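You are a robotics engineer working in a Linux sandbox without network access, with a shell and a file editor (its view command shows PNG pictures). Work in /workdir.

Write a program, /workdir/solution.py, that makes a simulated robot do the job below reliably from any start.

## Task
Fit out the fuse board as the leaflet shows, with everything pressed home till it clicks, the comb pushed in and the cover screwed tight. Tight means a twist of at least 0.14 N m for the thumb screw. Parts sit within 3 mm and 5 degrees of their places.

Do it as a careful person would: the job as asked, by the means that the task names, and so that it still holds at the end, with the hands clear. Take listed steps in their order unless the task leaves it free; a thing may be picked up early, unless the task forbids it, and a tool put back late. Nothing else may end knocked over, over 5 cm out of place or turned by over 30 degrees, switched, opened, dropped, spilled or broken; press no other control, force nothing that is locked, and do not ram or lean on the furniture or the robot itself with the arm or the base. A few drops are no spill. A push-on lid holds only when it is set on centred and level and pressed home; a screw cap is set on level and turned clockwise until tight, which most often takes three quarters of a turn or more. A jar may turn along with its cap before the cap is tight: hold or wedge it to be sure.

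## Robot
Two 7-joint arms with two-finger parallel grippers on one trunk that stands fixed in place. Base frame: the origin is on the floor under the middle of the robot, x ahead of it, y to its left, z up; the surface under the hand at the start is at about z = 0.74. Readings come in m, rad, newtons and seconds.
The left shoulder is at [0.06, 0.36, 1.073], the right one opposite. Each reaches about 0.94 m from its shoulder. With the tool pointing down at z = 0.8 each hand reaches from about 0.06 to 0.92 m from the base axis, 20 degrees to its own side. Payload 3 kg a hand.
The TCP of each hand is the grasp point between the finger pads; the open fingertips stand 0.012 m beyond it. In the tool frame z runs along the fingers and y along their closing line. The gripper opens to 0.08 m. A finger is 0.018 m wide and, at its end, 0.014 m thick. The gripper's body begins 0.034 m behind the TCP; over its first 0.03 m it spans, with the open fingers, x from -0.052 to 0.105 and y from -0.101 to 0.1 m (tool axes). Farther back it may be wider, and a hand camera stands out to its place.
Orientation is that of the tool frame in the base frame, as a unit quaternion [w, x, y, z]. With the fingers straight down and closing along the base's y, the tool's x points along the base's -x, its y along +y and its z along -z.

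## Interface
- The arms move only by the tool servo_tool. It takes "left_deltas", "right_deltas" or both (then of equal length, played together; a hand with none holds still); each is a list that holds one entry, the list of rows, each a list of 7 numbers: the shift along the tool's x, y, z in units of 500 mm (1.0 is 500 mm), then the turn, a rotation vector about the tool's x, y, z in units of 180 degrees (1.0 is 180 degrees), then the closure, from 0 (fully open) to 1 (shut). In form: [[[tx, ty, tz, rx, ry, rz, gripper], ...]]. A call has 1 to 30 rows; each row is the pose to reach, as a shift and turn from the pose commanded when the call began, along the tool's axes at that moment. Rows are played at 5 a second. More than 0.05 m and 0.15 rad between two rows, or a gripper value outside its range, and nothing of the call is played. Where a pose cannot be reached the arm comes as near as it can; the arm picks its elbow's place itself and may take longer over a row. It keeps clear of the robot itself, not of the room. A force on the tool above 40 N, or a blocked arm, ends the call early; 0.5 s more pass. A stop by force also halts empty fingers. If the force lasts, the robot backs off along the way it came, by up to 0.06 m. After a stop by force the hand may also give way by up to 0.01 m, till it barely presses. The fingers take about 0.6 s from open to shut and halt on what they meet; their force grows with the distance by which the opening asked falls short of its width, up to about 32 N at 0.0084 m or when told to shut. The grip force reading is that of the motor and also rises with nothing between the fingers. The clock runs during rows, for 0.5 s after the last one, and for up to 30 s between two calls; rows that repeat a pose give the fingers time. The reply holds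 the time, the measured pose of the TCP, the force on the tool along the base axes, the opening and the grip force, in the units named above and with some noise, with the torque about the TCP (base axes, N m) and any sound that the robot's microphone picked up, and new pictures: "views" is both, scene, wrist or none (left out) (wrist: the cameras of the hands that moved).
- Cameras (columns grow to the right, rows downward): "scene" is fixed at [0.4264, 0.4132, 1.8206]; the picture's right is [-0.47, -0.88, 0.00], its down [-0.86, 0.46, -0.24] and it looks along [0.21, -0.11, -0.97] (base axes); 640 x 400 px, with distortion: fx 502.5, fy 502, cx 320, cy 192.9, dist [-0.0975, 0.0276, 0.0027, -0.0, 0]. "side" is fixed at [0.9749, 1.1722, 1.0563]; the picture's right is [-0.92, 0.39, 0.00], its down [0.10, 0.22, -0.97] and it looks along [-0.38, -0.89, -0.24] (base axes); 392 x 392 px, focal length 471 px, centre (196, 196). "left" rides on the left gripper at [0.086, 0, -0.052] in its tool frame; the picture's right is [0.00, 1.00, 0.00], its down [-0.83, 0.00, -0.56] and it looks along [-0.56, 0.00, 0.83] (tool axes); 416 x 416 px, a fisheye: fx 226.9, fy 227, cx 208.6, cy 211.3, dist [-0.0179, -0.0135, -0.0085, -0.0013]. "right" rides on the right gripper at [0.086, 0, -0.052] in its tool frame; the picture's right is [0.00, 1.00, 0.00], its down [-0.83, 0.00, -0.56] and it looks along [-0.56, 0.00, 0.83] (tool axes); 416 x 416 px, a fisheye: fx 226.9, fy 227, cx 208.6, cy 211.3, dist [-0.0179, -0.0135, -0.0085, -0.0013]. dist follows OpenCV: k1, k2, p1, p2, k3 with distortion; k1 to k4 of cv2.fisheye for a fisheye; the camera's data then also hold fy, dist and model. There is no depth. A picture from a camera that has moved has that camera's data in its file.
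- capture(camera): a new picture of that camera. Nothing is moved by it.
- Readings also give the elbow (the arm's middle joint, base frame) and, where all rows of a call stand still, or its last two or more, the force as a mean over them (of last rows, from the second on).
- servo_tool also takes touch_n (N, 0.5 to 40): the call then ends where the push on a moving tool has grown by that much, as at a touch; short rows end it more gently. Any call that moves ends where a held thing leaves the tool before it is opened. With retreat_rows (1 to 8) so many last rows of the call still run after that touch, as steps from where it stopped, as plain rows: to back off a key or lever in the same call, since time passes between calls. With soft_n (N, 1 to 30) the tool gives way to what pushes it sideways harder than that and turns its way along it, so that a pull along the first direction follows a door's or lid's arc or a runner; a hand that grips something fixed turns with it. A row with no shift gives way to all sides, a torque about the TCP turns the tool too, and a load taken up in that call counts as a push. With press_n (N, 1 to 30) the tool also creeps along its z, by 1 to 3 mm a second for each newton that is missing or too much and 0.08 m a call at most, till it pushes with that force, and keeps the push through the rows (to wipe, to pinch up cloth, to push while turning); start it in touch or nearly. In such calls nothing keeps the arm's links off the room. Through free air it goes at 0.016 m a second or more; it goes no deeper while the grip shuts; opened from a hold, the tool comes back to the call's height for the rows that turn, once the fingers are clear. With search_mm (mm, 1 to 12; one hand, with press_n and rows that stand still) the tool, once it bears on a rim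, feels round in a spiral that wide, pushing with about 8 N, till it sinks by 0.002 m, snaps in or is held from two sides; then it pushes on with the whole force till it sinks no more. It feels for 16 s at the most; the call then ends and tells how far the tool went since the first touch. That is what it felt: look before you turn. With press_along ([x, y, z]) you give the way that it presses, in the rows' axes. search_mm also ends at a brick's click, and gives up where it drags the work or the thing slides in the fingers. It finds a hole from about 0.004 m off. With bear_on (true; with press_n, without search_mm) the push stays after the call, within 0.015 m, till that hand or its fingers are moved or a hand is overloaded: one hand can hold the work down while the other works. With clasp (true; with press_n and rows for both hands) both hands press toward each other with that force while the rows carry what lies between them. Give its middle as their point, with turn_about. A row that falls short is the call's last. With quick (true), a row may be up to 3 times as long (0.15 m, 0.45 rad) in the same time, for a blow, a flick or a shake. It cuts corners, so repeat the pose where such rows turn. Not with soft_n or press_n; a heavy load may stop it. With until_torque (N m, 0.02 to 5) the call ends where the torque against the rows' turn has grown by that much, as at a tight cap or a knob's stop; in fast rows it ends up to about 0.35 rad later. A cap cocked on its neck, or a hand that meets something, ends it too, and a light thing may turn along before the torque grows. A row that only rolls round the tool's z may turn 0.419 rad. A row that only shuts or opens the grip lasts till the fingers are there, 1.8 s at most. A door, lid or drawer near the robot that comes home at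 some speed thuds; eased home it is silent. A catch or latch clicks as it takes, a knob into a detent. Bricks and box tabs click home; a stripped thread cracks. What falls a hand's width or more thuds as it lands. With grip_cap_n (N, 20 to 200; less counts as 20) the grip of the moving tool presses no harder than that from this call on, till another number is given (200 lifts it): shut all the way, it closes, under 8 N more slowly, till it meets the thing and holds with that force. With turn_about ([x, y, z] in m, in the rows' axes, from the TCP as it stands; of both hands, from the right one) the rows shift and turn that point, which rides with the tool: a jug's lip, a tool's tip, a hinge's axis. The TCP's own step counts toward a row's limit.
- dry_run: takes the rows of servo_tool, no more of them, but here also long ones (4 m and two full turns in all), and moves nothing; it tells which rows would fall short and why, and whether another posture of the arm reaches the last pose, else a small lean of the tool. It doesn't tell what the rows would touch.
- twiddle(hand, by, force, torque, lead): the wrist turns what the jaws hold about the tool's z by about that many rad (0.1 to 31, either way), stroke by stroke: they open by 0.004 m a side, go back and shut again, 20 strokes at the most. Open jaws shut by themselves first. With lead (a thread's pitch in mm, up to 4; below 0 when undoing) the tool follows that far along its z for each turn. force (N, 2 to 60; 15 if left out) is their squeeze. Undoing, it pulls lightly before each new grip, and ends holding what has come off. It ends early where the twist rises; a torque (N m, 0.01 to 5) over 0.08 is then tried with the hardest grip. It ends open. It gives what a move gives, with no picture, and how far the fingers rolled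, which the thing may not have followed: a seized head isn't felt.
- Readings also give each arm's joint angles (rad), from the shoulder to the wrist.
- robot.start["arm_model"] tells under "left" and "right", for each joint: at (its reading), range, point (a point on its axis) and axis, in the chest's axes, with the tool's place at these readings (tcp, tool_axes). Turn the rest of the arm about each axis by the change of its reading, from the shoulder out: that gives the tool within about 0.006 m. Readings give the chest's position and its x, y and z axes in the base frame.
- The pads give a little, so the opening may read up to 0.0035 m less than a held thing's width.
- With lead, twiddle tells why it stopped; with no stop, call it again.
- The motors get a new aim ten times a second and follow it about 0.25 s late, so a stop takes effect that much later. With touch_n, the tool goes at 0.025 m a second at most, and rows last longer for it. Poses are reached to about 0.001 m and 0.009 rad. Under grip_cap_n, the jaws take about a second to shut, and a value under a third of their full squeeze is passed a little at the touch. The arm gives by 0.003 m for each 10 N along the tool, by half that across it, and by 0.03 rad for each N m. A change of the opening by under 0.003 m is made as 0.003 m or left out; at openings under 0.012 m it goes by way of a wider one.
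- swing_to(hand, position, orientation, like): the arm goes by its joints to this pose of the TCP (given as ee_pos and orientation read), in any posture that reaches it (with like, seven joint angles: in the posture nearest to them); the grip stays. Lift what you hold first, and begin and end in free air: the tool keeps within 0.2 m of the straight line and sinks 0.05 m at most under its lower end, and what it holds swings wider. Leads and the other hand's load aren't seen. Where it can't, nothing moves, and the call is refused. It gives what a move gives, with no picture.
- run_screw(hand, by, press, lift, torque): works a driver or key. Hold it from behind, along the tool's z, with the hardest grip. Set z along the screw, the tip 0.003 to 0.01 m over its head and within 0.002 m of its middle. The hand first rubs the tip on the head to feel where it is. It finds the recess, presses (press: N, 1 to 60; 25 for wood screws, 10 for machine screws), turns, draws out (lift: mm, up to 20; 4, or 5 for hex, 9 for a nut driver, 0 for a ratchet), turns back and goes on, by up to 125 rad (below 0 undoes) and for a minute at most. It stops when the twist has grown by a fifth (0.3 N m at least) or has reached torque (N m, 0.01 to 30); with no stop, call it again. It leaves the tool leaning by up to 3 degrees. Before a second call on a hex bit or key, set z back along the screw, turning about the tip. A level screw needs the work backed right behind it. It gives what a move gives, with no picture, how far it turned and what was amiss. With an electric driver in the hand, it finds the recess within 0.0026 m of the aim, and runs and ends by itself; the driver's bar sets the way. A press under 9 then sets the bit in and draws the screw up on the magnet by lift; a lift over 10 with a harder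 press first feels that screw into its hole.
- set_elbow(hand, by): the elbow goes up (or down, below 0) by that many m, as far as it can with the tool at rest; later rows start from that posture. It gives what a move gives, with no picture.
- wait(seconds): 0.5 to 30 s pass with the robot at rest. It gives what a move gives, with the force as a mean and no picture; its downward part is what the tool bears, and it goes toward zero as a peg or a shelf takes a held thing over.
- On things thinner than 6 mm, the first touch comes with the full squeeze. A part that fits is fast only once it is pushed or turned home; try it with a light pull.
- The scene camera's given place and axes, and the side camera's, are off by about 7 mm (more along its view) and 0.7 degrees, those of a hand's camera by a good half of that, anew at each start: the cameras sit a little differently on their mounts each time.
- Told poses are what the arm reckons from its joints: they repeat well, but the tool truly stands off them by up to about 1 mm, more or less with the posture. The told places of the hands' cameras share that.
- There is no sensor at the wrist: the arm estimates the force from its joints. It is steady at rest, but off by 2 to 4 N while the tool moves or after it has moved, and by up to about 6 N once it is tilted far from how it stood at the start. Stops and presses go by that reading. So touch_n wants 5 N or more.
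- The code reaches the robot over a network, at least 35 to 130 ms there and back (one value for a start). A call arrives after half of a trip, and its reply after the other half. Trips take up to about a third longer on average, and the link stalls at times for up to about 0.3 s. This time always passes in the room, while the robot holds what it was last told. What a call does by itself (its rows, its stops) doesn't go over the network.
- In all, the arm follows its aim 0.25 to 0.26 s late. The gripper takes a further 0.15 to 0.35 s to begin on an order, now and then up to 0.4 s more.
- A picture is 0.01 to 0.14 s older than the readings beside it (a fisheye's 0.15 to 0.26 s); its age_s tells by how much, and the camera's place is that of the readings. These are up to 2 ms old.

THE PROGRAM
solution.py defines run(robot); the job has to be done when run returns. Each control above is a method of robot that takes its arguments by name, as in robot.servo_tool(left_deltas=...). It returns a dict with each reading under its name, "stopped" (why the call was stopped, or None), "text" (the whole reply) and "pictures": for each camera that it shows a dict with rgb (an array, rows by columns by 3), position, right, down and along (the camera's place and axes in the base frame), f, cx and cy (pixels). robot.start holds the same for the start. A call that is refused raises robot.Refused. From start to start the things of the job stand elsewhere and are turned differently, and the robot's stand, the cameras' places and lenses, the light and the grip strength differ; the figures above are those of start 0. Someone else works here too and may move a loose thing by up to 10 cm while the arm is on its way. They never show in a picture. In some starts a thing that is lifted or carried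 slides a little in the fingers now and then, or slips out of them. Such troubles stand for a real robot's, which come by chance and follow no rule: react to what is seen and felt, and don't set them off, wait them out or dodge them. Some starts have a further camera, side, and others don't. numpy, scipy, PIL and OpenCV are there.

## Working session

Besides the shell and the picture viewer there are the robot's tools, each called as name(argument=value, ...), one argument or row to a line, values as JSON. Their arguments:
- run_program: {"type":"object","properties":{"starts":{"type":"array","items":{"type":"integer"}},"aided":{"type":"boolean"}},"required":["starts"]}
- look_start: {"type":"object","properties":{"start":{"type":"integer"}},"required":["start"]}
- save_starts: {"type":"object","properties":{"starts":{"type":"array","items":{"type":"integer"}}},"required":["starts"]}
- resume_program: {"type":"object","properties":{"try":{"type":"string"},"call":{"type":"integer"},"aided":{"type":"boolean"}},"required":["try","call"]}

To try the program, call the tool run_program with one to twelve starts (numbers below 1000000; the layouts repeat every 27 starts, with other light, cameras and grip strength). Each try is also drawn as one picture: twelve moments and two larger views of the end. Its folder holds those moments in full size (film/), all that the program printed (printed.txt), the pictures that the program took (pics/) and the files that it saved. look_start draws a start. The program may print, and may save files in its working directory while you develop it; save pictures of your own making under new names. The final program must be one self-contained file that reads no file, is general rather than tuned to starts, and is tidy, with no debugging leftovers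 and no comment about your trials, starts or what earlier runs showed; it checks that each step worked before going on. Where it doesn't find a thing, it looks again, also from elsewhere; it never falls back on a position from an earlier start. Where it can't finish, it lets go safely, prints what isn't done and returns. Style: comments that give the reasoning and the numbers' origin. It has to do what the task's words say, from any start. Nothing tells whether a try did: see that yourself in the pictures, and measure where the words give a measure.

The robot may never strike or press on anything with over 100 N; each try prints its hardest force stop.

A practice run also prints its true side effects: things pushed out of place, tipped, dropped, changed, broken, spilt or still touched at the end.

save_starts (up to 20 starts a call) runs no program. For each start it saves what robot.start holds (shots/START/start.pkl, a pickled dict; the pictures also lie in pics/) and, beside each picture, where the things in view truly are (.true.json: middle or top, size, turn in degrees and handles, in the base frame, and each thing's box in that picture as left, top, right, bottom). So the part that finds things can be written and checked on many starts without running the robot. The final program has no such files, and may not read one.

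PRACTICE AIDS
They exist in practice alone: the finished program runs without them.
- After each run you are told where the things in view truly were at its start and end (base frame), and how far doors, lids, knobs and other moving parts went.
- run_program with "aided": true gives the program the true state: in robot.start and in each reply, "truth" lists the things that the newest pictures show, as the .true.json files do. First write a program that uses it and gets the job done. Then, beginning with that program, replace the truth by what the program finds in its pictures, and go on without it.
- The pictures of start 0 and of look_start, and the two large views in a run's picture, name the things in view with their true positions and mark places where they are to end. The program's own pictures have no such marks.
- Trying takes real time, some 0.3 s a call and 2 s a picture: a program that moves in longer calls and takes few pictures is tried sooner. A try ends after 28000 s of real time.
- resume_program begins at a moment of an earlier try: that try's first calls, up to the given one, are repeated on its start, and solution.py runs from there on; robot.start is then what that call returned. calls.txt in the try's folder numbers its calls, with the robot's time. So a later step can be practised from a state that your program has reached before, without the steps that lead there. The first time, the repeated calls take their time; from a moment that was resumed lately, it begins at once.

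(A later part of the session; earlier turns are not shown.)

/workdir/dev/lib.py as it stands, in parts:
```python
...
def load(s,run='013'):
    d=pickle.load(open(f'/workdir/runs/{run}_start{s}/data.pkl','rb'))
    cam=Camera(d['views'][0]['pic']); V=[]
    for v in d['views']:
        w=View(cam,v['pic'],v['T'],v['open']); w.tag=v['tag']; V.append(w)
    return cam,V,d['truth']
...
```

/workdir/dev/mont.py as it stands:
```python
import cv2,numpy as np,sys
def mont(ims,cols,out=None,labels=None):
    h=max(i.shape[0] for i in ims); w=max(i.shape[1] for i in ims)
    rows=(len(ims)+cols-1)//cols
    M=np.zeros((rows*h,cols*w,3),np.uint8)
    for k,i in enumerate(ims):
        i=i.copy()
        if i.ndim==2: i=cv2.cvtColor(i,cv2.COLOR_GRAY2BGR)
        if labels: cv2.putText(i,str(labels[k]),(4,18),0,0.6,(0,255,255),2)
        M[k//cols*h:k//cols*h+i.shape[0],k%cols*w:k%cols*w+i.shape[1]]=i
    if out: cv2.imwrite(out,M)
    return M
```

```bash
cd /workdir && cat src/60_arm.py src/65_kit.py src/70_scene.py src/75_plan.py
```

```text
# --------------------------------------------------------------------------------------
# The arms.
# --------------------------------------------------------------------------------------

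DOWN = spin(y=np.pi)  # the tool with its fingers straight down and its camera toward -x


class Setback(Exception):
    """A step did not go as planned. The job looks again and carries on from what it sees."""


class Arm:
    def __init__(self, robot, side):
        self.robot, self.side = robot, side
        model = robot.start["arm_model"][side]
        chest = pose(robot.start["chest position"], np.transpose(robot.start["chest axes"]))
        self.points = apply(chest, model["point"])
        self.axes = unit(np.array(model["axis"]) @ chest[:3, :3].T)
        self.zero = np.array(model["at"])
        self.limits = np.transpose(model["range"])
        self.zero_pose = chest @ pose(model["tcp"], np.transpose(model["tool_axes"]))
        self.closure = 0.0
        self.read(robot.start)

    def read(self, reply):
        def reading(name):
            return np.array(reply[f"{self.side}_{name}"])

        self.reply = reply
        self.pose = pose(reading("ee_pos"), Rotation.from_quat(np.roll(reading("orientation"), -1)).as_matrix())
        self.joints, self.opening = reading("joint angles"), float(reading("opening"))
        self.force, self.torque = reading("force"), reading("ft_torque")
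        self.heard = " ".join(line for line in reply["text"].splitlines() if line.startswith("heard"))
        return reply

    def forward(self, joints):
        """The tool's pose, and a point and the direction of each joint's axis."""
        T, points, axes = np.eye(4), [], []
        turns = Rotation.from_rotvec(self.axes * (joints - self.zero)[:, None]).as_matrix()
        for point, axis, turn in zip(self.points, self.axes, turns):
            points.append(apply(T, point))
            axes.append(T[:3, :3] @ axis)
            T = T @ pose(point - turn @ point, turn)
        return T @ self.zero_pose, np.array(points), np.array(axes)

    def posture(self, goal):
        """Joint angles for this pose with the elbow up, or None if a joint nears its limit."""
        reach = goal[:2, 3] - self.points[0, :2]
        bearing = np.arctan2(reach[1], reach[0])
        sense = self.axes[0, 2]
        upright = Rotation.align_vectors([-UP], [goal[:3, 2]])[0].as_matrix() @ goal[:3, :3]
        middle = self.limits[:, 6].mean()
        roll = middle + wrap(sense * (bearing - heading(pose(turn=upright) @ DOWN)) - middle)
        joints = np.array([sense * bearing, 0.3, 0, 2.0, 0, 0.85, roll])
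        for _ in range(25):
            T, points, axes = self.forward(joints)
            error = np.r_[goal[:3, 3] - T[:3, 3], 0.3 * turn_of(goal @ inverse(T))]
            if abs(error).max() < 0.3 * MM:
                inside = (joints > self.limits[0] + 0.08) & (joints < self.limits[1] - 0.08)
                # Below 0.55 rad the elbow is nearly stretched, and the arm loses its reach.
                return joints if inside.all() and joints[3] > 0.55 else None
            rates = np.c_[np.cross(axes, T[:3, 3] - points), 0.3 * axes].T * (1, 1, 0.3, 1, 1, 1, 1)
            step = rates.T @ np.linalg.solve(rates @ rates.T + 1e-4 * np.eye(6), error) * (1, 1, 0.3, 1, 1, 1, 1)
            joints = joints + step / max(1, abs(step).max() / 0.4)
        return None

    def play(self, poses, **options):
        """Sends poses as rows. They count from the measured pose, which takes out any sag."""
        steps = [inverse(self.pose) @ T for T in poses]
        rows = [[*(D[:3, 3] / 0.5).tolist(), *(turn_of(D) / np.pi).tolist(), self.closure] for D in steps]
        return self.read(self.robot.servo_tool(**{f"{self.side}_deltas": [rows]}, **options))

    def follow(self, poses, stride=0.04, **options):
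        """Goes through the poses in straight lines, `stride` a row. Returns why it stopped early."""
        rows, last = [], self.pose
        for T in poses:
            turn = turn_of(T @ inverse(last))
            count = int(max(np.linalg.norm(T[:3, 3] - last[:3, 3]) / stride, np.linalg.norm(turn) / 0.13)) + 1
            for share in np.arange(1, count + 1) / count:
                rows.append(pose(last[:3, 3] + share * (T[:3, 3] - last[:3, 3]), (spin(*turn * share) @ last)[:3, :3]))
            last = T
        # The last pose is repeated so that the arm is at rest for readings and pictures. Calls
        # are kept to 20 rows: a row's turn, at most 0.13 rad each, cannot pass half a circle.
        rows.append(last)
        for first in range(0, len(rows), 20):
            stopped = self.play(rows[first:first + 20], **options)["stopped"]
            if stopped:
                return stopped
        return None

    def move(self, *poses, stride=0.04, **options):
        """A move through free air, which has to arrive."""
        stopped = self.follow(poses, stride, **options)
        distance, angle = apart(self.pose, poses[-1])
        if stopped or distance > 6 * MM or angle > 4 * DEG:
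            raise Setback(stopped or f"the {self.side} arm fell short")

    def grip(self, opening):
        self.closure = float(np.clip(1 - opening / 0.08, 0, 1))
        return self.play([self.pose] * 2)["stopped"]

    def press(self, force, direction=-UP, rows=8, **options):
        """Pushes that hard, and gives way sideways so that the work is not dragged along."""
        along = (direction @ self.pose[:3, :3]).tolist()
        return self.play([self.pose] * rows, press_n=force, press_along=along, soft_n=2, **options)["stopped"]

    def route(self, goal, joints):
        """Poses on the straight line to the goal, turned the way that the joints can follow."""
        count = int(max(apart(self.pose, goal)[0] / 0.039, abs(joints - self.joints).max() / 0.11)) + 1
        return [pose(self.pose[:3, 3] + share * (goal[:3, 3] - self.pose[:3, 3]),
                     self.forward(self.joints + share * (joints - self.joints))[0][:3, :3])
                for share in np.arange(1, count) / count] + [goal]


# --------------------------------------------------------------------------------------
# The parts: where they go, and where they can be held.
# --------------------------------------------------------------------------------------

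# Points all over a finger's pad, in the tool frame.
PAD = np.array([(x, 0, z) for x in np.linspace(-7.5, 7.5, 6) for z in np.linspace(-6.5, 10.5, 9)]) * MM
HALF_TURNS = [spin(), spin(z=np.pi), spin(y=np.pi), spin(x=np.pi)]
ON_END = [spin(y=side * np.pi / 2) for side in SIDES]
ON_SIDE = [spin(x=side * np.pi / 2) for side in SIDES]


def shift_mm(x=0.0, y=0.0, z=0.0):
    return shift(x * MM, y * MM, z * MM)


def tipped(angle, edge):
    """Tips a part toward the box's front by this many degrees, about its foot's edge at this y."""
    return shift_mm(y=edge) @ spin(x=angle * DEG) @ shift_mm(y=-edge)


class Faces:
    """Two opposite faces of a part, across an axis: those of a block, given in millimetres."""

    def __init__(self, axis, *extents, turn=0.0, cost=0.0):
        self.low, self.high = np.transpose(extents) * MM
        self.frame, self.cost = spin(z=turn), cost
        self.closing = self.frame[:3, axis]
        self.width = self.high[axis] - self.low[axis]
        middle, half = (self.low + self.high) / 2, (self.high - self.low) / 2
        # Places for the TCP: dense near the borders, where the depth of the grip is decided.
        outward = [np.r_[0, h / 3, h * 0.6, h + np.array([-8, -5, -2, 1, 3.5, 6.5]) * MM].clip(0) for h in half]
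        offsets = [np.unique(np.round(np.r_[-d, d] / (0.5 * MM))) * 0.5 * MM for d in outward]
        offsets[axis] = [0]
        self.points = apply(self.frame, middle + np.array(list(itertools.product(*offsets))))

    def contact(self, axes):
        """For a tool with these axes at each of the places: the share of its pad on the faces."""
        points = (self.points[:, None] + PAD @ axes.T) @ self.frame[:3, :3]
        return ((points > self.low) & (points < self.high)).all(2).mean(1)


class Thing:
    def __init__(self, name, shape):
        self.name, self.shape = name, shape
        self.pose = None  # in the base frame; None while it is not known
        self.loose = False  # whether it may be taken out of the way


class Part(Thing):
    """A thing to be fitted. `seat` is its pose in the thing `on` which it goes."""

    turns = HALF_TURNS[:1]  # about its middle, that leave it the same
    entries = [(0, shift_mm(z=1))]  # cost and pose, in the seat's frame, where it may be let go
    rests = []  # other ways to set it down, each with the number of regrips still to come

    def __init__(self, name, shape, on, seat, faces):
        super().__init__(name, shape)
        self.on, self.seat, self.faces = on, shift_mm(*seat), faces
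        middle = shift(z=shape.middle[2])
        self.twins = [middle @ turn @ inverse(middle) for turn in self.turns]
        self.loose = True
        self.home = False

    def offset(self):
        """The part's pose in the frame of its seat, for the twin that fits best."""
        T = inverse(self.on.pose @ self.seat) @ self.pose
        return max((T @ twin for twin in self.twins), key=np.trace)


class Bar(Part):
    turns = HALF_TURNS[:2]
    # Upright, the hand's body often meets the leaflet. A bar that is let go tipped by less
    # than 28 degrees falls back onto its foot.
    entries = [(angle / 7, shift_mm(z=1) @ tipped(angle, -6)) for angle in (0, 6, 11, 16, 20)]
    rests = [(1, T) for T in ON_END] + [(2, T) for T in ON_SIDE]

    def __init__(self, name, colour, box, x):
        super().__init__(name, bar_shape(colour), box, (x, 66, 4),
                         [Faces(1, span(0, 85), span(0, 12), (0, 15)), Faces(2, span(0, 80), span(0, 8.2), (0, 22.5))])


class Plate(Part):
    turns = HALF_TURNS
    # Held by its ends, it goes in until the fingertips are just above the wall.
    entries = [(height / 20, shift_mm(z=height)) for height in (1, 8, 11, 14)]
    rests = [(1, T) for T in ON_SIDE]

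    def __init__(self, name, box, x):
        extents = span(0, 64), span(0, 11), (0, 25.5)
        super().__init__(name, plate_shape(), box, (x, 93.5, 8.5), [Faces(axis, *extents) for axis in range(3)])


class Breaker(Part):
    rests = [(1, T) for T in ON_END + ON_SIDE]

    def __init__(self, name, colour, box, first, ways=1):
        xs = span(0, ways * PITCH - 0.35)
        faces = [Faces(1, xs, span(0, 44.85), (49.3, 67.4)), Faces(0, xs, span(0, 82), (5.5, 49.3), cost=1),
                 Faces(0, xs, span(0, 44.85), (30, 67.4), cost=1)]
        faces += [Faces(2, xs, span(side * 31.7, 18.6), (0, 49.3), cost=1) for side in SIDES]
        super().__init__(name, breaker_shape(colour, ways), box, (way(first + (ways - 1) / 2), 0, 5.8), faces)


class Comb(Part):
    turns = HALF_TURNS[::2]
    # It is laid on the ribs where a finger still fits between its spine and the breakers.
    entries = [(angle / 10, shift_mm(y=-22.5, z=0.3) @ tipped(angle, -10.1)) for angle in (5, 10, 15)]
    # Stood on end and leaning toward its pins, it falls over onto one of its feet.
    rests = [(1, T @ spin(z=10 * DEG * T[2, 0])) for T in ON_END]

    def __init__(self, box):
        extents = span(0, 123.5), (-10.1, -2.4)
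        super().__init__("comb", comb_shape(), box, (way(7), -38.6, 25.4),
                         [Faces(1, *extents, (0, 16)), Faces(2, *extents, (0, 16))])


class Cover(Part):
    def __init__(self, box):
        super().__init__("cover", cover_shape(), box, (0, 0, 33.5),
                         [Faces(0, span(side * 118.85, 11.7), span(0, 42), (31, 47)) for side in SIDES])


class Plug(Part):
    turns = HALF_TURNS[:2]
    rests = [(1, T) for T in ON_END + ON_SIDE]

    def __init__(self, name, cover, number):
        xs = span(0, 17.1)
        super().__init__(name, plug_shape(), cover, (way(number), 0, 26),
                         [Faces(1, xs, span(0, 44.5), (7, 17)), Faces(1, xs, span(0, 51.6), (0, 17), cost=1),
                          Faces(0, xs, span(0, 44.5), (0, 17), cost=0.5), Faces(2, xs, span(0, 44.5), (0, 17))])


class Screw(Part):
    turns = [spin(z=k * np.pi / 3) for k in range(6)]
    rests = [(1, spin(x=side * 69 * DEG)) for side in SIDES]  # on its tip and the knob's rim

    def __init__(self, name, cover, corner):
        super().__init__(name, screw_shape(), cover, (*corner, 11),
                         [Faces(0, span(0, 19.6), span(0, 14), (20, 31.2), turn=k * np.pi / 6) for k in range(6)])


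def leaflet_order(box):
    """The parts in the order of the leaflet's ten steps."""
    cover = Cover(box)
    singles = enumerate(("yellow", "blue", "grey", "grey", "red", "green"), 5)
    return [Bar("neutral bar", "blue", box, -52), Bar("earth bar", "green", box, 52),
            Plate("left entry plate", box, -50), Plate("right entry plate", box, 50),
            Breaker("main switch", "red", box, 1, 2), Breaker("residual current switch", "blue", box, 3, 2),
            *(Breaker(f"{colour} breaker {number}", colour, box, number) for number, colour in singles),
            Comb(box), cover,
            *(Plug(f"blanking plug {number}", cover, number) for number in (11, 12)),
            *(Screw(f"thumb screw {number}", cover, corner) for number, corner in enumerate(CORNERS, 1))]


# --------------------------------------------------------------------------------------
# What is known about the bench, and how the left hand gets about in it and looks at it.
# --------------------------------------------------------------------------------------

CRUISE = BENCH + 95 * MM  # nothing but the leaflet stands higher than 82 mm
FOUND = 0.75  # true finds have a merit of 0.9 and more; look-alikes stay well under that


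class Scene:
    def __init__(self, robot):
        self.robot = robot
        self.arm, self.helper = Arm(robot, "left"), Arm(robot, "right")
        self.camera = Camera(robot.start["pictures"]["left"])
        self.box, self.leaflet = Thing("box", box_shape()), Thing("leaflet", leaflet_shape())
        self.rack = Thing("rack", rack_shape())
        self.parts = leaflet_order(self.box)
        self.bench = None
        self.held = None  # the part in the hand
        self.in_hand = None  # and its pose in the tool frame

    def known(self, *without):
        return [t for t in (self.box, self.leaflet, self.rack, *self.parts)
                if t.pose is not None and t is not self.held and t not in without]

    def solids(self, *without):
        return [(t.shape, t.pose) for t in self.known(*without)]

    def shift_with_load(self, thing, T):
        """Notes a new pose of a thing; the parts that are home in it have gone along."""
        for part in self.parts:
            if part.on is thing and part.home:
                self.shift_with_load(part, T @ inverse(thing.pose) @ part.pose)
        thing.pose = T

    # Getting about

    def body(self, tool, opening=None):
        """The hand, and what it holds, as (shape, pose)."""
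        hand = hand_shape(round((self.arm.opening if opening is None else opening) / MM)), tool
        return [hand] + ([(self.held.shape, tool @ self.in_hand)] if self.held else [])

    def above(self, tool, level=CRUISE):
        """The tool raised or lowered so that all that moves with it is just above this level."""
        return shift(z=level - min(apply(T, s.corners)[:, 2].min() for s, T in self.body(tool))) @ tool

    def is_free(self, tool, gap=8 * MM):
        return all(clearance(shape, T, self.solids(), gap) >= gap for shape, T in self.body(tool))

    def rise(self):
        goal = self.above(self.arm.pose)
        if goal[2, 3] > self.arm.pose[2, 3] + 2 * MM:
            self.arm.follow([goal], stride=0.02)

    def travel(self, goal):
        """Goes to a pose above the things, bending the way round the leaflet where needed."""
        arm = self.arm
        joints = arm.posture(goal)
        if joints is None or not self.is_free(goal, 2 * MM):
            raise Setback("a pose is out of reach")
        route = arm.route(goal, joints)
        route = [max(T, self.above(T), key=lambda X: X[2, 3]) for T in route[:-1]] + [goal]
        bulge = np.sqrt(np.sin(np.pi * np.arange(1, len(route) + 1) / len(route)).clip(0))
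        away = -self.leaflet.pose[:3, 1] if self.leaflet.pose is not None else UP
        for detour, gap in itertools.product((0, 0.03, 0.06, 0.1), (12 * MM, 3 * MM)):
            way = [shift(*(share * detour * away)) @ T for share, T in zip(bulge, route)]
            if (gap > 10 * MM or detour > 0.05) and all(self.is_free(T, gap) for T in way[:-1]):
                return arm.move(*way)
        raise Setback("no free way")

    # Looking

    def look(self):
        picture = self.robot.capture(camera="left")["pictures"]["left"]
        return View(self.camera, picture, self.arm.pose, self.arm.opening)

    def look_from(self, tools):
        """Pictures from those of the poses that can be reached."""
        views = []
        for tool in tools:
            try:
                self.travel(tool)
                views.append(self.look())
            except Setback:
                pass
        return views

    def viewpoint(self, point, height, turn):
        """A tool pose above a point, drawn in to where the arm is at ease."""
        shoulder = self.arm.points[0, :2]
        bearing = np.arctan2(*(point[:2] - shoulder)[::-1])
        radius = np.clip(np.linalg.norm(point[:2] - shoulder), 0.37, 0.76)
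        return shift(*shoulder, BENCH + height) @ spin(z=bearing) @ shift(x=radius) @ spin(z=turn) @ DOWN

    def overview(self, turn=0.0):
        """Pictures of all that the left arm can reach, from above the leaflet's top."""
        stops = (0.45, 30), (0.7, 22), (0.7, 0), (0.45, 0), (0.45, -30), (0.45, -55), (0.7, -45), (0.7, -22)
        points = [self.arm.points[0] + spin(z=bearing * DEG)[:3, 0] * radius for radius, bearing in stops]
        return self.look_from([self.viewpoint(point, 0.34, turn) for point in points])

    def survey(self):
        """Finds the box, calibrates the camera on it, and then finds everything else."""
        box, leaflet = self.box, self.leaflet
        views = []
        for turn in (0, 90 * DEG, -60 * DEG):
            views += self.overview(turn)
            balance(self.camera, views)
            search = Search(views)
            search.set_region((0.2, -0.3), (1.2, 0.9, BENCH + 0.27), 12 * MM)
            merits = []
            for thing in (box, leaflet):
                merit, thing.pose = search.find(thing.shape, FACES[:1], lambda p: p[..., 0] > 0)
                search.explain(thing.shape, thing.pose)
                merits.append(merit)
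            if min(merits) > FOUND:
                break
            box.pose = leaflet.pose = None
        else:
            raise Setback("the box or the leaflet was not found")

        # x, y, z in the box's frame, the tool's turn, and its lean about its x and y.
        stops = ((0, -60, 340, 90, 0, 0), (0, -10, 170, 90, 0, 0), (0, -20, 130, 170, 0, 0), (0, -20, 130, 10, 0, 0),
                 (0, -30, 135, 90, 25, 0), (0, -30, 135, 90, -25, 0), (0, -60, 130, 90, 0, 25), (0, 0, 130, 90, 0, -20))
        close = self.look_from([box.pose @ shift(x * MM, y * MM, z * MM) @ spin(z=turn * DEG) @ DOWN
                                @ spin(x=a * DEG, y=b * DEG) for x, y, z, turn, a, b in stops])
        box.pose = calibrate(self.camera, box.shape, box.pose, close, self.solids(box))
        search = Search(views + close, self.solids(leaflet))
        leaflet.pose = search.refine(leaflet.shape, leaflet.pose, LYING)
        search.explain(leaflet.shape, leaflet.pose)
        self.bench = Bench(search, box.pose)
        self.find_standing(search)
        self.bench = Bench(search, box.pose)

    def find_standing(self, search):
        """Finds the parts that stand on the bench; large ones first, as they could hide small ones."""
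        def on_bench(points):
            return self.bench.margin(points) > 0

        def order(part):
            return part.shape.mark == PAINT["grey"], -np.prod(part.shape.high - part.shape.low)

        middle = self.box.pose[:2, 3]
        search.set_region(middle - 0.52, (*(middle + 0.52), BENCH + 0.085), 4 * MM)
        merit, T = search.find(rack_shape(RACK_HOLES), FACES[:1], on_bench)
        # The block's own outline hardly shows on the wood, which halves the rack's merit.
        if merit > FOUND / 2:
            self.rack.pose = T
            search.explain(rack_shape(RACK_HOLES), T)
            for screw, x in zip((p for p in self.parts if isinstance(p, Screw)), RACK_HOLES):
                screw.pose = T @ shift(x * MM, 0, 5.2 * MM)
        standing = [p for p in self.parts if not isinstance(p, Screw)]
        for part in sorted(standing, key=lambda p: (isinstance(p, Plug), *order(p))):
            merit, T = search.find(part.shape, FACES[:1], on_bench)
            if merit > FOUND / 3:
                part.pose = T
                search.explain(part.shape, T)


# --------------------------------------------------------------------------------------
# Choosing grips. Costs are in one currency: 1 is about as bad as leaning the tool by 25 degrees.
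# --------------------------------------------------------------------------------------

LEANS = np.array([0, -10, 10, -20, 20, -32, 32, -45, 45, -58, 58]) * DEG
BLOCKER = 5  # the cost of first taking another part out of the way


def lean_cost(axes):
    """For a tool with these axes: upright is best, and the fingers have to close sideways."""
    lean = np.arccos(np.clip(-axes[2, 2], -1, 1))
    return (lean / (30 * DEG)) ** 2 + 0.5 * lean if lean < 60 * DEG and abs(axes[2, 1]) < 0.6 else np.inf


def room(scene, tool, opening, things, least=MM):
    """The cost of coming straight down to this pose, and the loose things that are in the way."""
    hand = hand_shape(round(opening / MM))
    postures = [scene.arm.posture(T) for T in (tool, scene.above(tool))]
    if apply(tool, hand.corners)[:, 2].min() < BENCH + MM or any(joints is None for joints in postures):
        return np.inf, []
    # The wrist, about 65 mm in radius, has to stay above the things too.
    if scene.arm.forward(postures[0])[1][5, 2] < BENCH + 0.15:
        return np.inf, []
    cost, blockers = 4 * max(0, 0.8 - min(joints[3] for joints in postures)), []
    for thing in things:
        gap = 20 * MM
        for height in (0, 0.012, 0.03, 0.055, 0.09):
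            gap = clearance(hand, shift(z=height) @ tool, [(thing.shape, thing.pose)], gap)
            if gap < least or gap == 20 * MM:
                break
        if gap >= least:
            cost += 2 * max(0, 1 - gap / (6 * MM)) ** 2
        elif thing.loose:
            cost += BLOCKER
            blockers.append(thing)
        else:
            return np.inf, []
    return cost, blockers


class Hold:
    """A way to hold a part: `grasp` is the tool's pose in the part's frame."""

    def __init__(self, scene, part, grasp, width):
        self.scene, self.part, self.grasp, self.width = scene, part, grasp, width
        self.opening, self.blockers = None, []
        # Shut on the part, only the pads may touch it.
        hand = hand_shape(round(width / MM) + 3)
        self.possible = clearance(hand, grasp, [(part.shape, np.eye(4))], MM) > 0.6 * MM

    def pick_cost(self):
        """The cost of the room around the part; the fingers open as wide as that allows."""
        best = np.inf
        for play, extra in ((7 * MM, 0), (4 * MM, 0.4), (2.5 * MM, 1.2)):
            opening = min(self.width + 2 * play, 0.08)
            if best > extra + 0.3:
                cost, blockers = room(self.scene, self.part.pose @ self.grasp, opening, self.scene.known(self.part))
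                if cost + extra < best:
                    best, self.opening, self.blockers = cost + extra, opening, blockers
        return best


def approaches(part):
    """Per direction of the tool: its axes, the faces, and places on them with their costs.

    Firm, central and upright grips cost least.
    """
    up = part.pose[2, :3]
    for faces in part.faces:
        down = unit((faces.closing @ up) * faces.closing - up)
        lever = np.linalg.norm(np.cross(faces.points - part.shape.middle, up), axis=1)
        heights = apply(part.pose, faces.points)[:, 2]
        for side, lean in itertools.product(SIDES, LEANS):
            closing = side * faces.closing
            axes = np.c_[np.cross(closing, down), closing, down] @ spin(y=lean)[:3, :3]
            cost = faces.cost + lean_cost(part.pose[:3, :3] @ axes)
            if np.isfinite(cost):
                contact = faces.contact(axes)
                costs = cost + (lever - lever.min()) / (15 * MM) + 3 * (1 - np.sqrt(contact))
                tips = heights + 12 * MM * (up @ axes[:, 2]) - 9 * MM * abs(up @ axes[:, 0])
                usable = (contact > 0.15) & (tips > BENCH + MM)
                yield axes, faces, faces.points[usable], costs[usable]


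def plan(scene, part, targets):
    """The best (hold, number of the target) to bring a part to one of several (cost, pose)."""
    ways = list(approaches(part))
    options = [np.c_[costs + extra + lean_cost(T[:3, :3] @ axes), np.broadcast_to((i, k), (len(costs), 2)), np.arange(len(costs))]
               for i, (axes, _, _, costs) in enumerate(ways) for k, (extra, T) in enumerate(targets)]
    options = np.concatenate(options or [np.zeros((0, 4))])
    options = options[np.isfinite(options[:, 0])]
    options = options[options[:, 0].argsort(kind="stable")]
    holds, tries, best, chosen = {}, collections.Counter(), np.inf, None
    budget = 1500
    for cost, (i, k, j) in zip(options[:, 0], options[:, 1:].astype(int).tolist()):
        if cost > best - 0.3 or budget < 0:
            break
        # Neighbouring places mostly fail alike, so each direction only gets a few tries.
        if tries[i, k] >= 12:
            continue
        axes, faces, points, _ = ways[i]
        if (i, j) not in holds:
            holds[i, j] = Hold(scene, part, pose(points[j], axes), faces.width)
        hold = holds[i, j]
        if hold.possible:
            tries[i, k] += 1
            budget -= 1 if best > BLOCKER + cost else 10
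            cost += hold.pick_cost
            if cost < best:
                extra, blockers = room(scene, targets[k][1] @ hold.grasp, hold.width + 5 * MM, scene.known(part), 0.5 * MM)
                if cost + extra < best:
                    best, chosen = cost + extra, (hold, k, hold.blockers + blockers)
    return chosen
```

```bash
cd /workdir && cat dev/lib.py dev/t7.py dev/t5.py dev/r5.sh dev/show.py; ls /tmp/found*; ls runs
```

```text
import sys,glob,json,pickle,time
for _f in sorted(glob.glob('/workdir/src/[1-8]*.py')): exec(compile(open(_f).read(),_f,'exec'))
sys.path.insert(0,'/workdir/dev')
from mont import mont
np.set_printoptions(precision=4,suppress=True,linewidth=200)
STARTS=[0,1,2,3,4,5,8,11,13,16,17,21]
def load(s,run='013'):
    d=pickle.load(open(f'/workdir/runs/{run}_start{s}/data.pkl','rb'))
    cam=Camera(d['views'][0]['pic']); V=[]
    for v in d['views']:
        w=View(cam,v['pic'],v['T'],v['open']); w.tag=v['tag']; V.append(w)
    return cam,V,d['truth']
def shape_of(n):
    if 'box' in n: return box_shape()
    if 'cover' in n: return cover_shape()
    if 'comb' in n: return comb_shape()
    if 'plate' in n: return plate_shape()
    if 'plug' in n: return plug_shape()
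    if 'bar' in n: return bar_shape(n.split()[0])
    return breaker_shape(n.split()[0],2 if 'switch' in n else 1)
def tpose(t,z=.7402): return pose((*t['centre'][:2],z),(0,0,t['yaw']*DEG))
def draw(view,things,k=2):
    im=cv2.resize(view.rgb[...,::-1].astype(np.uint8),None,fx=k,fy=k,interpolation=cv2.INTER_CUBIC)
    for i,(s,T) in enumerate(things):
        e=Edges(view,s,T,things[:i]+things[i+1:])
        if not len(e.points): continue
        o,w,_=e.measure(T,2)
        for p,oo,ww in zip(view.camera.pixels(apply(inverse(view.pose)@T,e.points)),o,w):
            cv2.circle(im,tuple(int(x) for x in ((p+.5)*k-.5)*8),5,(0,255,0) if ww>.2 and abs(oo)<1 else (255,0,255),-1,cv2.LINE_AA,3)
    return im[::-1,::-1].copy()
exec(open('dev/lib.py').read())
class R: start=pickle.load(open('shots/0/start.pkl','rb'))
for s in [int(a) for a in sys.argv[1:]]:
    sc=Scene(R); e,g,Ts=pickle.load(open(f'/tmp/found{s}.pkl','rb'))
    sc.box.pose,sc.leaflet.pose,cv,sc.rack.pose=Ts[:4]; P=sc.parts
    idx={4:4,5:5,6:6,7:7,8:10,9:11,10:8,11:9,0:12,1:13,12:14,2:15,3:16,14:17,15:18}
    for k,i in idx.items(): P[k].pose=Ts[i]
    P[13].pose=cv
    for p,x in zip(P[16:],RACK_HOLES): p.pose=sc.rack.pose@shift(x*MM,0,5.2*MM)
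    o=f'start {s}: '
    for p in P:
        t0=time.time(); E=[(c,p.seat@e@tw,i,tw) for i,(c,e) in enumerate(p.entries) for tw in p.twins]
        r=plan(sc,p,[(c,p.on.pose@T) for c,T,_,_ in E]); dt=time.time()-t0; tw=np.eye(4)
        if r:
            h,k,bl=r; tw=E[k][3]; lean=round(np.arccos(min(1,-h.grasp[2,2]))/DEG)
            if bl or dt>3 or E[k][2] or lean or len(sys.argv)==2: o+=f"[{p.name[:5]}{p.name[-2:]} e{E[k][2]} {(h.grasp[:3,3]*1e3).round().astype(int)} l{lean} w{round(h.width*1e3)} B{len(bl)} {dt:.0f}s] "
        else: o+=f'[{p.name} NONE {dt:.0f}s] '
        p.pose=p.on.pose@p.seat@tw; p.home=True; p.loose=False
    print(o,flush=True)
exec(open('dev/lib.py').read())
import cProfile,pstats
F=pickle.load(open('dev/fits.pkl','rb'))
def full_rack():
    return Shape([block(span(0,164),span(0,44),(0,20.6),'block')]+[disc(x,0,9.8,(25.2,36.4),'black') for x in (-63,-21,21,63)],mark='black')
LIST=[('red main',breaker_shape('red',2)),('blue resid',breaker_shape('blue',2))]+[(c+' '+n,breaker_shape(c,1)) for c,n in (('yellow','twenty'),('blue','twenty'),('red','ten'),('green','six'),('grey','sixt'),('grey','sixt'))]+[('blue neut',bar_shape('blue')),('green earth',bar_shape('green')),('comb',comb_shape()),('cable',plate_shape()),('cable',plate_shape()),('blank',plug_shape()),('blank',plug_shape()),]; LIST.insert(0,('rack',full_rack()))
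BX=box_shape();CV=cover_shape();LF=leaflet_shape()
def one(s):
    cam,V,tr=load(s); t0=time.time(); H=[v for v in V if v.tag=='high']; BV=[v for v in V if v.tag=='box']
    balance(cam,H); o=f'{s}:'
    def err(n,T):
        c=[apart(T,X)[0] for m,X in F[s][1] if n in m]
        return round(min(c)*1e3,1) if c else None
    S=Search(H); S.set_region((.2,-.3),(1.2,.9,BENCH+.07),10*MM); every=lambda p:p[...,0]>0
    m,B=S.find(BX,FACES[:1],every); o+=f' box {m:.2f} {err("box",B)} t{time.time()-t0:.0f}'
    B=calibrate(cam,BX,B,BV); o+=f' -> {err("box",B)}'
    S=Search(H+BV,[(BX,B)]); S.set_region((.2,-.3),(1.2,.9,BENCH+.27),12*MM)
    bench=Bench(S,B); every=lambda p:bench.margin(p)>0; cv2.imwrite(f'/tmp/b{s}.png',cv2.resize(np.dstack([np.clip(bench.margin(bench.points)*2000+100,0,255),np.clip(bench.room*3000,0,255),(bench.margin(bench.points)>0)*100]).reshape(120,120,3).astype(np.uint8)[::-1,::-1],None,fx=3,fy=3))
    for n,sh in (('leaflet',LF),('cover',CV)):
        m,T=S.find(sh,FACES[:1],every); o+=f' | {n} {m:.2f} {err(n,T)} t{time.time()-t0:.0f}'; S.explain(sh,T)
    S.set_region(B[:2,3]-.5,(*(B[:2,3]+.5),BENCH+.085),4*MM); o+=f' t{time.time()-t0:.0f}\n   '
    for n,sh in LIST:
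        m,T=S.find(sh,FACES[:1],every); o+=f' | {n} {m:.2f} {err(n,T)}'; S.explain(sh,T)
    print(o,f't{time.time()-t0:.0f}',flush=True)
    mont([draw(H[i],S.known) for i in (2,4,7,1)],2,f'/tmp/s{s}.png')
    pickle.dump((cam.error,cam.gain,[T for _,T in S.known]),open(f'/tmp/found{s}.pkl','wb'))
if sys.argv[1]=='p':
    cProfile.run('one(0)','/tmp/prof'); pstats.Stats('/tmp/prof').sort_stats('cumtime').print_stats(28)
else:
    for s in [int(a) for a in sys.argv[1:]]: one(s)
export OMP_NUM_THREADS=1 OPENBLAS_NUM_THREADS=1; (python dev/t5.py 0 1 2 3 4 5 > /tmp/o1 & python dev/t5.py 8 11 13 16 17 21 >/tmp/o2; wait); cat /tmp/o1 /tmp/o2 | sed -E 's/ (twenty|sixt|ten|six|main|resid|neut|earth)//g'
import sys,glob; sys.path.insert(0,'dev')
from mont import *
# show.py run cam first last cols scale [crop]
run,cam,a,b,cols,sc=sys.argv[1],sys.argv[2],int(sys.argv[3]),int(sys.argv[4]),int(sys.argv[5]),float(sys.argv[6])
crop=[int(v) for v in sys.argv[7].split(',')] if len(sys.argv)>7 else None
d=glob.glob(f'runs/{run}_*')[0]
f=sorted(glob.glob(f'{d}/pics/*_{cam}.png'),key=lambda x:int(x.split('/')[-1].split('_')[0]))[a:b]
ims=[]
for x in f:
    im=cv2.imread(x)
    if cam in('left','right'): im=im[::-1,::-1]
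    if crop: im=im[crop[1]:crop[3],crop[0]:crop[2]]
    ims.append(cv2.resize(im,None,fx=sc,fy=sc,interpolation=cv2.INTER_CUBIC))
mont(ims,cols,'/tmp/a.png',[x.split('/')[-1][:-4] for x in f])
/tmp/found0.pkl
/tmp/found1.pkl
/tmp/found11.pkl
/tmp/found13.pkl
/tmp/found16.pkl
/tmp/found17.pkl
/tmp/found2.pkl
/tmp/found21.pkl
/tmp/found3.pkl
/tmp/found4.pkl
/tmp/found5.pkl
/tmp/found8.pkl
003_start3
004_start0
005_start0
006_start0
007_start0
008_start0
009_start0
010_start0
010_start1
010_start2
010_start3
010_start4
010_start5
011_start0
011_start1
011_start3
011_start5
011_start6
011_start7
012_start0
013_start0
013_start1
013_start11
013_start13
013_start16
013_start17
013_start2
013_start21
013_start3
013_start4
013_start5
013_start8
```

View /workdir/start0/pics/000_scene.png

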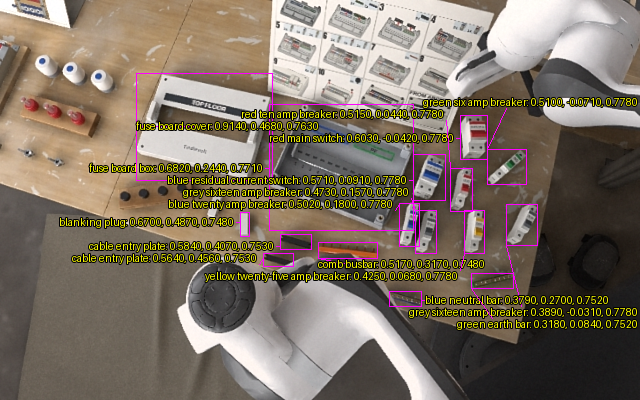

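```bash
cd /workdir && cat dev/hand2.py; cat dev/e6.py; python -c "
import json,glob
d=json.load(open(glob.glob('shots/0/pics/*scene.true.json')[0])) if glob.glob('shots/0/pics/*scene.true.json') else None
print(type(d))
for t in (d if isinstance(d,list) else d.get('things',d)): print(t)
" | cut -c1-330; ls shots/0 shots/0/pics
```

```text
np.set_printoptions(precision=4,suppress=True,linewidth=200)
def quat_mat(q): return Rotation.from_quat([q[1],q[2],q[3],q[0]]).as_matrix()
def mat_quat(R):
    q=Rotation.from_matrix(R).as_quat(); return [float(q[3]),*map(float,q[:3])]
DOWN=spin(y=np.pi)
SEEN=set()
class Hand:
    def __init__(s,robot,side):
        s.robot=robot; s.side=side; s.take(robot.start); s.cmd=s.T.copy(); s.grip=1.0 if robot.start[side+'_finger_force']>5 else float(np.clip(1-s.open/.08,0,1)); s.frame=np.eye(4)
    def take(s,r):
        s.r=r; s.T=pose(r[s.side+'_ee_pos'],quat_mat(r[s.side+'_orientation']))
        s.f=np.array(r.get(s.side+'_mean force',r[s.side+'_force'])); s.tq=np.array(r[s.side+'_ft_torque']); s.q=np.array(r[s.side+'_joint angles']); s.open=r[s.side+'_opening']
    def log(s,tag=''):
        r=s.r; F=s.frame; M=inverse(F)@s.T
        extra=[l for l in r['text'].split('\n') if not l.startswith(('left_','right_','chest','left j','right j','clock'))]
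        print(f"{tag} {s.side[0]} t{r['clock']:.1f} p",np.round(M[:3,3]*1e3,1),'err',np.round(F[:3,:3].T@(s.T[:3,3]-s.cmd[:3,3])*1e3,1),np.round(F[:3,:3].T@turn_of(s.T@inverse(s.cmd))*1e3,0),'f',np.round(F[:3,:3].T@s.f,1),'tq',np.round(F[:3,:3].T@s.tq,2),'o',s.open,r[s.side+'_finger_force'],extra or '')
    def go(s,T=None,opening=None,step=0.04,hold=0,tag='',n=None,quiet=False,**kw):
        T=s.cmd if T is None else T
        if opening is not None: s.grip=1-opening/0.08
        while True:
            D=inverse(s.cmd)@T; d=D[:3,3]; w=turn_of(D)
            m=n or max(1,int(np.ceil(max(np.linalg.norm(d)/step,np.linalg.norm(w)/0.14))))
            rows=[[*map(float,d*k/m/0.5),*map(float,w*k/m/np.pi),float(s.grip)] for k in range(1,m+1)]
            rows+=[rows[-1]]*hold
            r=s.robot.servo_tool(**{s.side+'_deltas':[rows[:30]]},**kw); s.take(r)
            l=np.array(rows[:30][-1]); s.cmd=s.cmd@pose(l[:3]*.5,l[3:6]*np.pi)
            if not quiet or r['stopped']: s.log(tag)
            if r['stopped'] or 'press_n' in kw or 'soft_n' in kw: s.cmd=s.T.copy(); break
            if len(rows)<=30: break
        return r
    def exact(s,T,**kw):
        r=s.go(T,hold=1,quiet=True,**kw)
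        for k in range(2):
            d,a=apart(s.T,T)
            if d<0.0004 and a<0.004 or d>0.003 or r['stopped']: break
            r=s.go(T@inverse(s.T)@s.cmd,hold=1,tag='  fix',quiet=True)
        s.log('exact')
        return r
    def sync(s): s.cmd=s.T.copy()
    def pic(s): return s.robot.capture(camera=s.side)
    def over(s,T,z=0.90,**kw):
        up=lambda X:pose([X[0,3],X[1,3],max(z,X[2,3])],X[:3,:3])
        r=s.go(up(s.cmd),quiet=True,step=kw.get('step',.04))
        if r['stopped']: return r
        return s.go(up(T),quiet=True,**kw)
def at(x,y,yaw): return pose((x,y,.7402),(0,0,yaw*DEG))
def tool(x,y,z,yaw): return pose((x*MM,y*MM,z*MM),(0,0,yaw*DEG))@DOWN
def truth(r,*names):
    for t in r.get('truth',[]):
        if not names or any(n in t['name'] for n in names):
            print('    TRUE',t['name'],np.round(apply(inverse(BOX),t['centre'])*1e3,1),round(wrap(t['yaw']*DEG-heading(BOX))/DEG,1),'tilt',t['tilt'],t['foot_top_z'])
BOX=at(.6818,.2437,-140.28)
import json
def run(robot):
    L=Hand(robot,'left'); R=Hand(robot,'right'); data=[]
    R.go(pose((.35,-.45,1.1),(0,0,0))@DOWN,quiet=True)
    def rec(): data.append(dict(q=L.q.tolist(),T=L.T.tolist(),cmd=L.cmd.tolist(),f=L.f.tolist(),tq=L.tq.tolist()))
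    for (x,y),yaw in (((.76,.57),-45),((.47,.27),-45),((.70,.40),-45)):
        L.frame=at(0,0,0); P=at(x,y,0)
        L.over(P@tool(0,0,30,yaw),opening=0,z=.9)
        L.go(P@tool(0,0,30,yaw),hold=2,step=.02); print('q',L.q)
        L.go(P@tool(0,0,5,yaw),touch_n=5,tag='touch'); L.go(hold=2,tag='rest')
        C=L.cmd.copy()
        for d in ((0,0,.003),(0,0,-.004),(0,0,-.008),(0,0,-.012),(.003,0,-.012),(-.003,0,-.012),(0,.003,-.012),(0,-.003,-.012),(0,0,.003)):
            L.go(shift(*d)@C,hold=2,tag='  d',quiet=True); rec()
        for kw in (dict(press_n=20),dict(press_n=20,soft_n=1),dict(press_n=28,soft_n=3)):
            L.go(shift(z=.001)@C,hold=2,quiet=True); r=L.go(hold=9,tag=str(kw),**kw); L.go(hold=2,tag='  after')
            L.go(shift(z=.02)@L.cmd,hold=2,tag='  up'); L.sync()
    json.dump(data,open('stiff.json','w'))
    L.frame=BOX
    L.over(BOX@tool(0,90,100,90),z=.9); L.go(BOX@tool(0,90,100,90),hold=2); L.pic(); print('q',L.q)
    L.go(BOX@tool(0,230,100,90),touch_n=6,tag='leaflet',step=.005); L.pic(); robot.capture(camera='scene')
    L.go(BOX@tool(0,50,100,90),hold=1); L.pic()
    for p in ((.3,.05),(.7,.25),(.3,.2),(.5,-.1),(.8,.6),(.5,.3)):
        L.go(pose((*p,1.05),(0,0,-.8))@DOWN,quiet=True); print(p,'q',L.q,L.r['left_elbow'])
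<class 'dict'>
{'name': 'fuse board box', 'centre': [0.682, 0.244, 0.771], 'size': [0.26, 0.19, 0.062], 'yaw': -140.0, 'tilt': 0, 'foot_top_z': [0.74, 0.802], 'box': [269, 104, 413, 230]}
{'name': 'comb busbar', 'centre': [0.517, 0.317, 0.748], 'size': [0.124, 0.02, 0.016], 'yaw': -125.0, 'tilt': 0, 'foot_top_z': [0.74, 0.756], 'box': [318, 242, 377, 258]}
{'name': 'cable entry plate', 'centre': [0.564, 0.456, 0.753], 'size': [0.064, 0.011, 0.026], 'yaw': -135.0, 'tilt': 0, 'foot_top_z': [0.74, 0.766], 'box': [263, 253, 293, 266]}
{'name': 'cable entry plate', 'centre': [0.584, 0.407, 0.753], 'size': [0.064, 0.011, 0.026], 'yaw': -134.0, 'tilt': 0, 'foot_top_z': [0.74, 0.766], 'box': [280, 234, 311, 249]}
{'name': 'fuse board cover', 'centre': [0.914, 0.468, 0.763], 'size': [0.26, 0.19, 0.047], 'yaw': -132.0, 'tilt': 0, 'foot_top_z': [0.74, 0.787], 'box': [136, 73, 272, 180]}
{'name': 'red main switch', 'centre': [0.603, -0.042, 0.778], 'size': [0.035, 0.082, 0.076], 'yaw': -117.0, 'tilt': 0, 'foot_top_z': [0.74, 0.816], 'box': [460, 115, 487, 159]}
{'name': 'blue residual current switch', 'centre': [0.571, 0.091, 0.778], 'size': [0.035, 0.082, 0.076], 'yaw': -140.0, 'tilt': 0, 'foot_top_z': [0.74, 0.816], 'box': [413, 154, 445, 200]}
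{'name': 'yellow twenty-five amp breaker', 'centre': [0.425, 0.068, 0.778], 'size': [0.017, 0.082, 0.076], 'yaw': -129.0, 'tilt': 0, 'foot_top_z': [0.74, 0.816], 'box': [464, 210, 484, 253]}
{'name': 'blue twenty amp breaker', 'centre': [0.502, 0.18, 0.778], 'size': [0.017, 0.082, 0.076], 'yaw': -132.0, 'tilt': 0, 'foot_top_z': [0.74, 0.816], 'box': [399, 203, 419, 246]}
{'name': 'grey sixteen amp breaker', 'centre': [0.389, -0.031, 0.778], 'size': [0.017, 0.082, 0.076], 'yaw': -149.0, 'tilt': 0, 'foot_top_z': [0.74, 0.816], 'box': [506, 204, 537, 245]}
{'name': 'grey sixteen amp breaker', 'centre': [0.473, 0.157, 0.778], 'size': [0.017, 0.082, 0.076], 'yaw': -135.0, 'tilt': 0, 'foot_top_z': [0.74, 0.816], 'box': [415, 210, 436, 253]}
{'name': 'red ten amp breaker', 'centre': [0.515, 0.044, 0.778], 'size': [0.017, 0.082, 0.076], 'yaw': -134.0, 'tilt': 0, 'foot_top_z': [0.74, 0.816], 'box': [450, 168, 472, 211]}
{'name': 'green six amp breaker', 'centre': [0.51, -0.071, 0.778], 'size': [0.017, 0.082, 0.076], 'yaw': -169.0, 'tilt': 0, 'foot_top_z': [0.74, 0.816], 'box': [487, 149, 526, 184]}
{'name': 'blue neutral bar', 'centre': [0.379, 0.27, 0.752], 'size': [0.085, 0.012, 0.024], 'yaw': -134.0, 'tilt': 0, 'foot_top_z': [0.74, 0.764], 'box': [389, 291, 421, 306]}
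{'name': 'green earth bar', 'centre': [0.318, 0.084, 0.752], 'size': [0.085, 0.012, 0.024], 'yaw': -106.0, 'tilt': 0, 'foot_top_z': [0.74, 0.764], 'box': [471, 273, 513, 288]}
{'name': 'blanking plug', 'centre': [0.67, 0.487, 0.748], 'size': [0.017, 0.052, 0.017], 'yaw': -116.0, 'tilt': 0, 'foot_top_z': [0.74, 0.757], 'box': [240, 212, 249, 236]}
shots/0:
pics
start.pkl

shots/0/pics:
000_left.json
000_left.png
000_left.true.json
000_right.json
000_right.png
000_right.true.json
000_scene.json
000_scene.png
000_scene.true.json
000_side.json
000_side.png
000_side.true.json
```

```bash
cd /workdir && export OMP_NUM_THREADS=1 OPENBLAS_NUM_THREADS=1; time python dev/t7.py 2
```

```text
start 2: [neutrar e0 [14  0 22] l10 w12 B0 1s] [earthar e0 [ 0  0 22] l10 w12 B0 1s] [left entry plate NONE 3s] [rightte e3 [ 0  0 18] l10 w11 B0 1s] [main ch e0 [ 0  0 62] l0 w45 B0 0s] [residch e0 [ 0  0 62] l0 w45 B0 0s] [yello 5 e0 [ 0  0 64] l0 w45 B0 0s] [blue  6 e0 [ 0  0 64] l0 w45 B0 0s] [grey  7 e0 [ 0  0 64] l0 w45 B0 0s] [grey  8 e0 [ 0  0 64] l0 w45 B0 0s] [red b 9 e0 [ 0  0 64] l0 w45 B0 0s] [green10 e0 [ 0  0 64] l0 w45 B0 0s] [combmb e1 [ 0 -6 22] l0 w8 B0 0s] [coverer e0 [119   0  44] l0 w12 B0 0s] [blank11 e0 [-4  0 20] l0 w44 B0 1s] [blank12 e0 [ 0  0 20] l0 w44 B0 1s] [thumb 1 e0 [-2  1 32] l0 w20 B0 1s] [thumb 2 e0 [-2  1 32] l0 w20 B0 1s] [thumb screw 3 NONE 6s] [thumb screw 4 NONE 8s] 
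real	0m25.126s
user	0m24.716s
sys	0m0.076s
```

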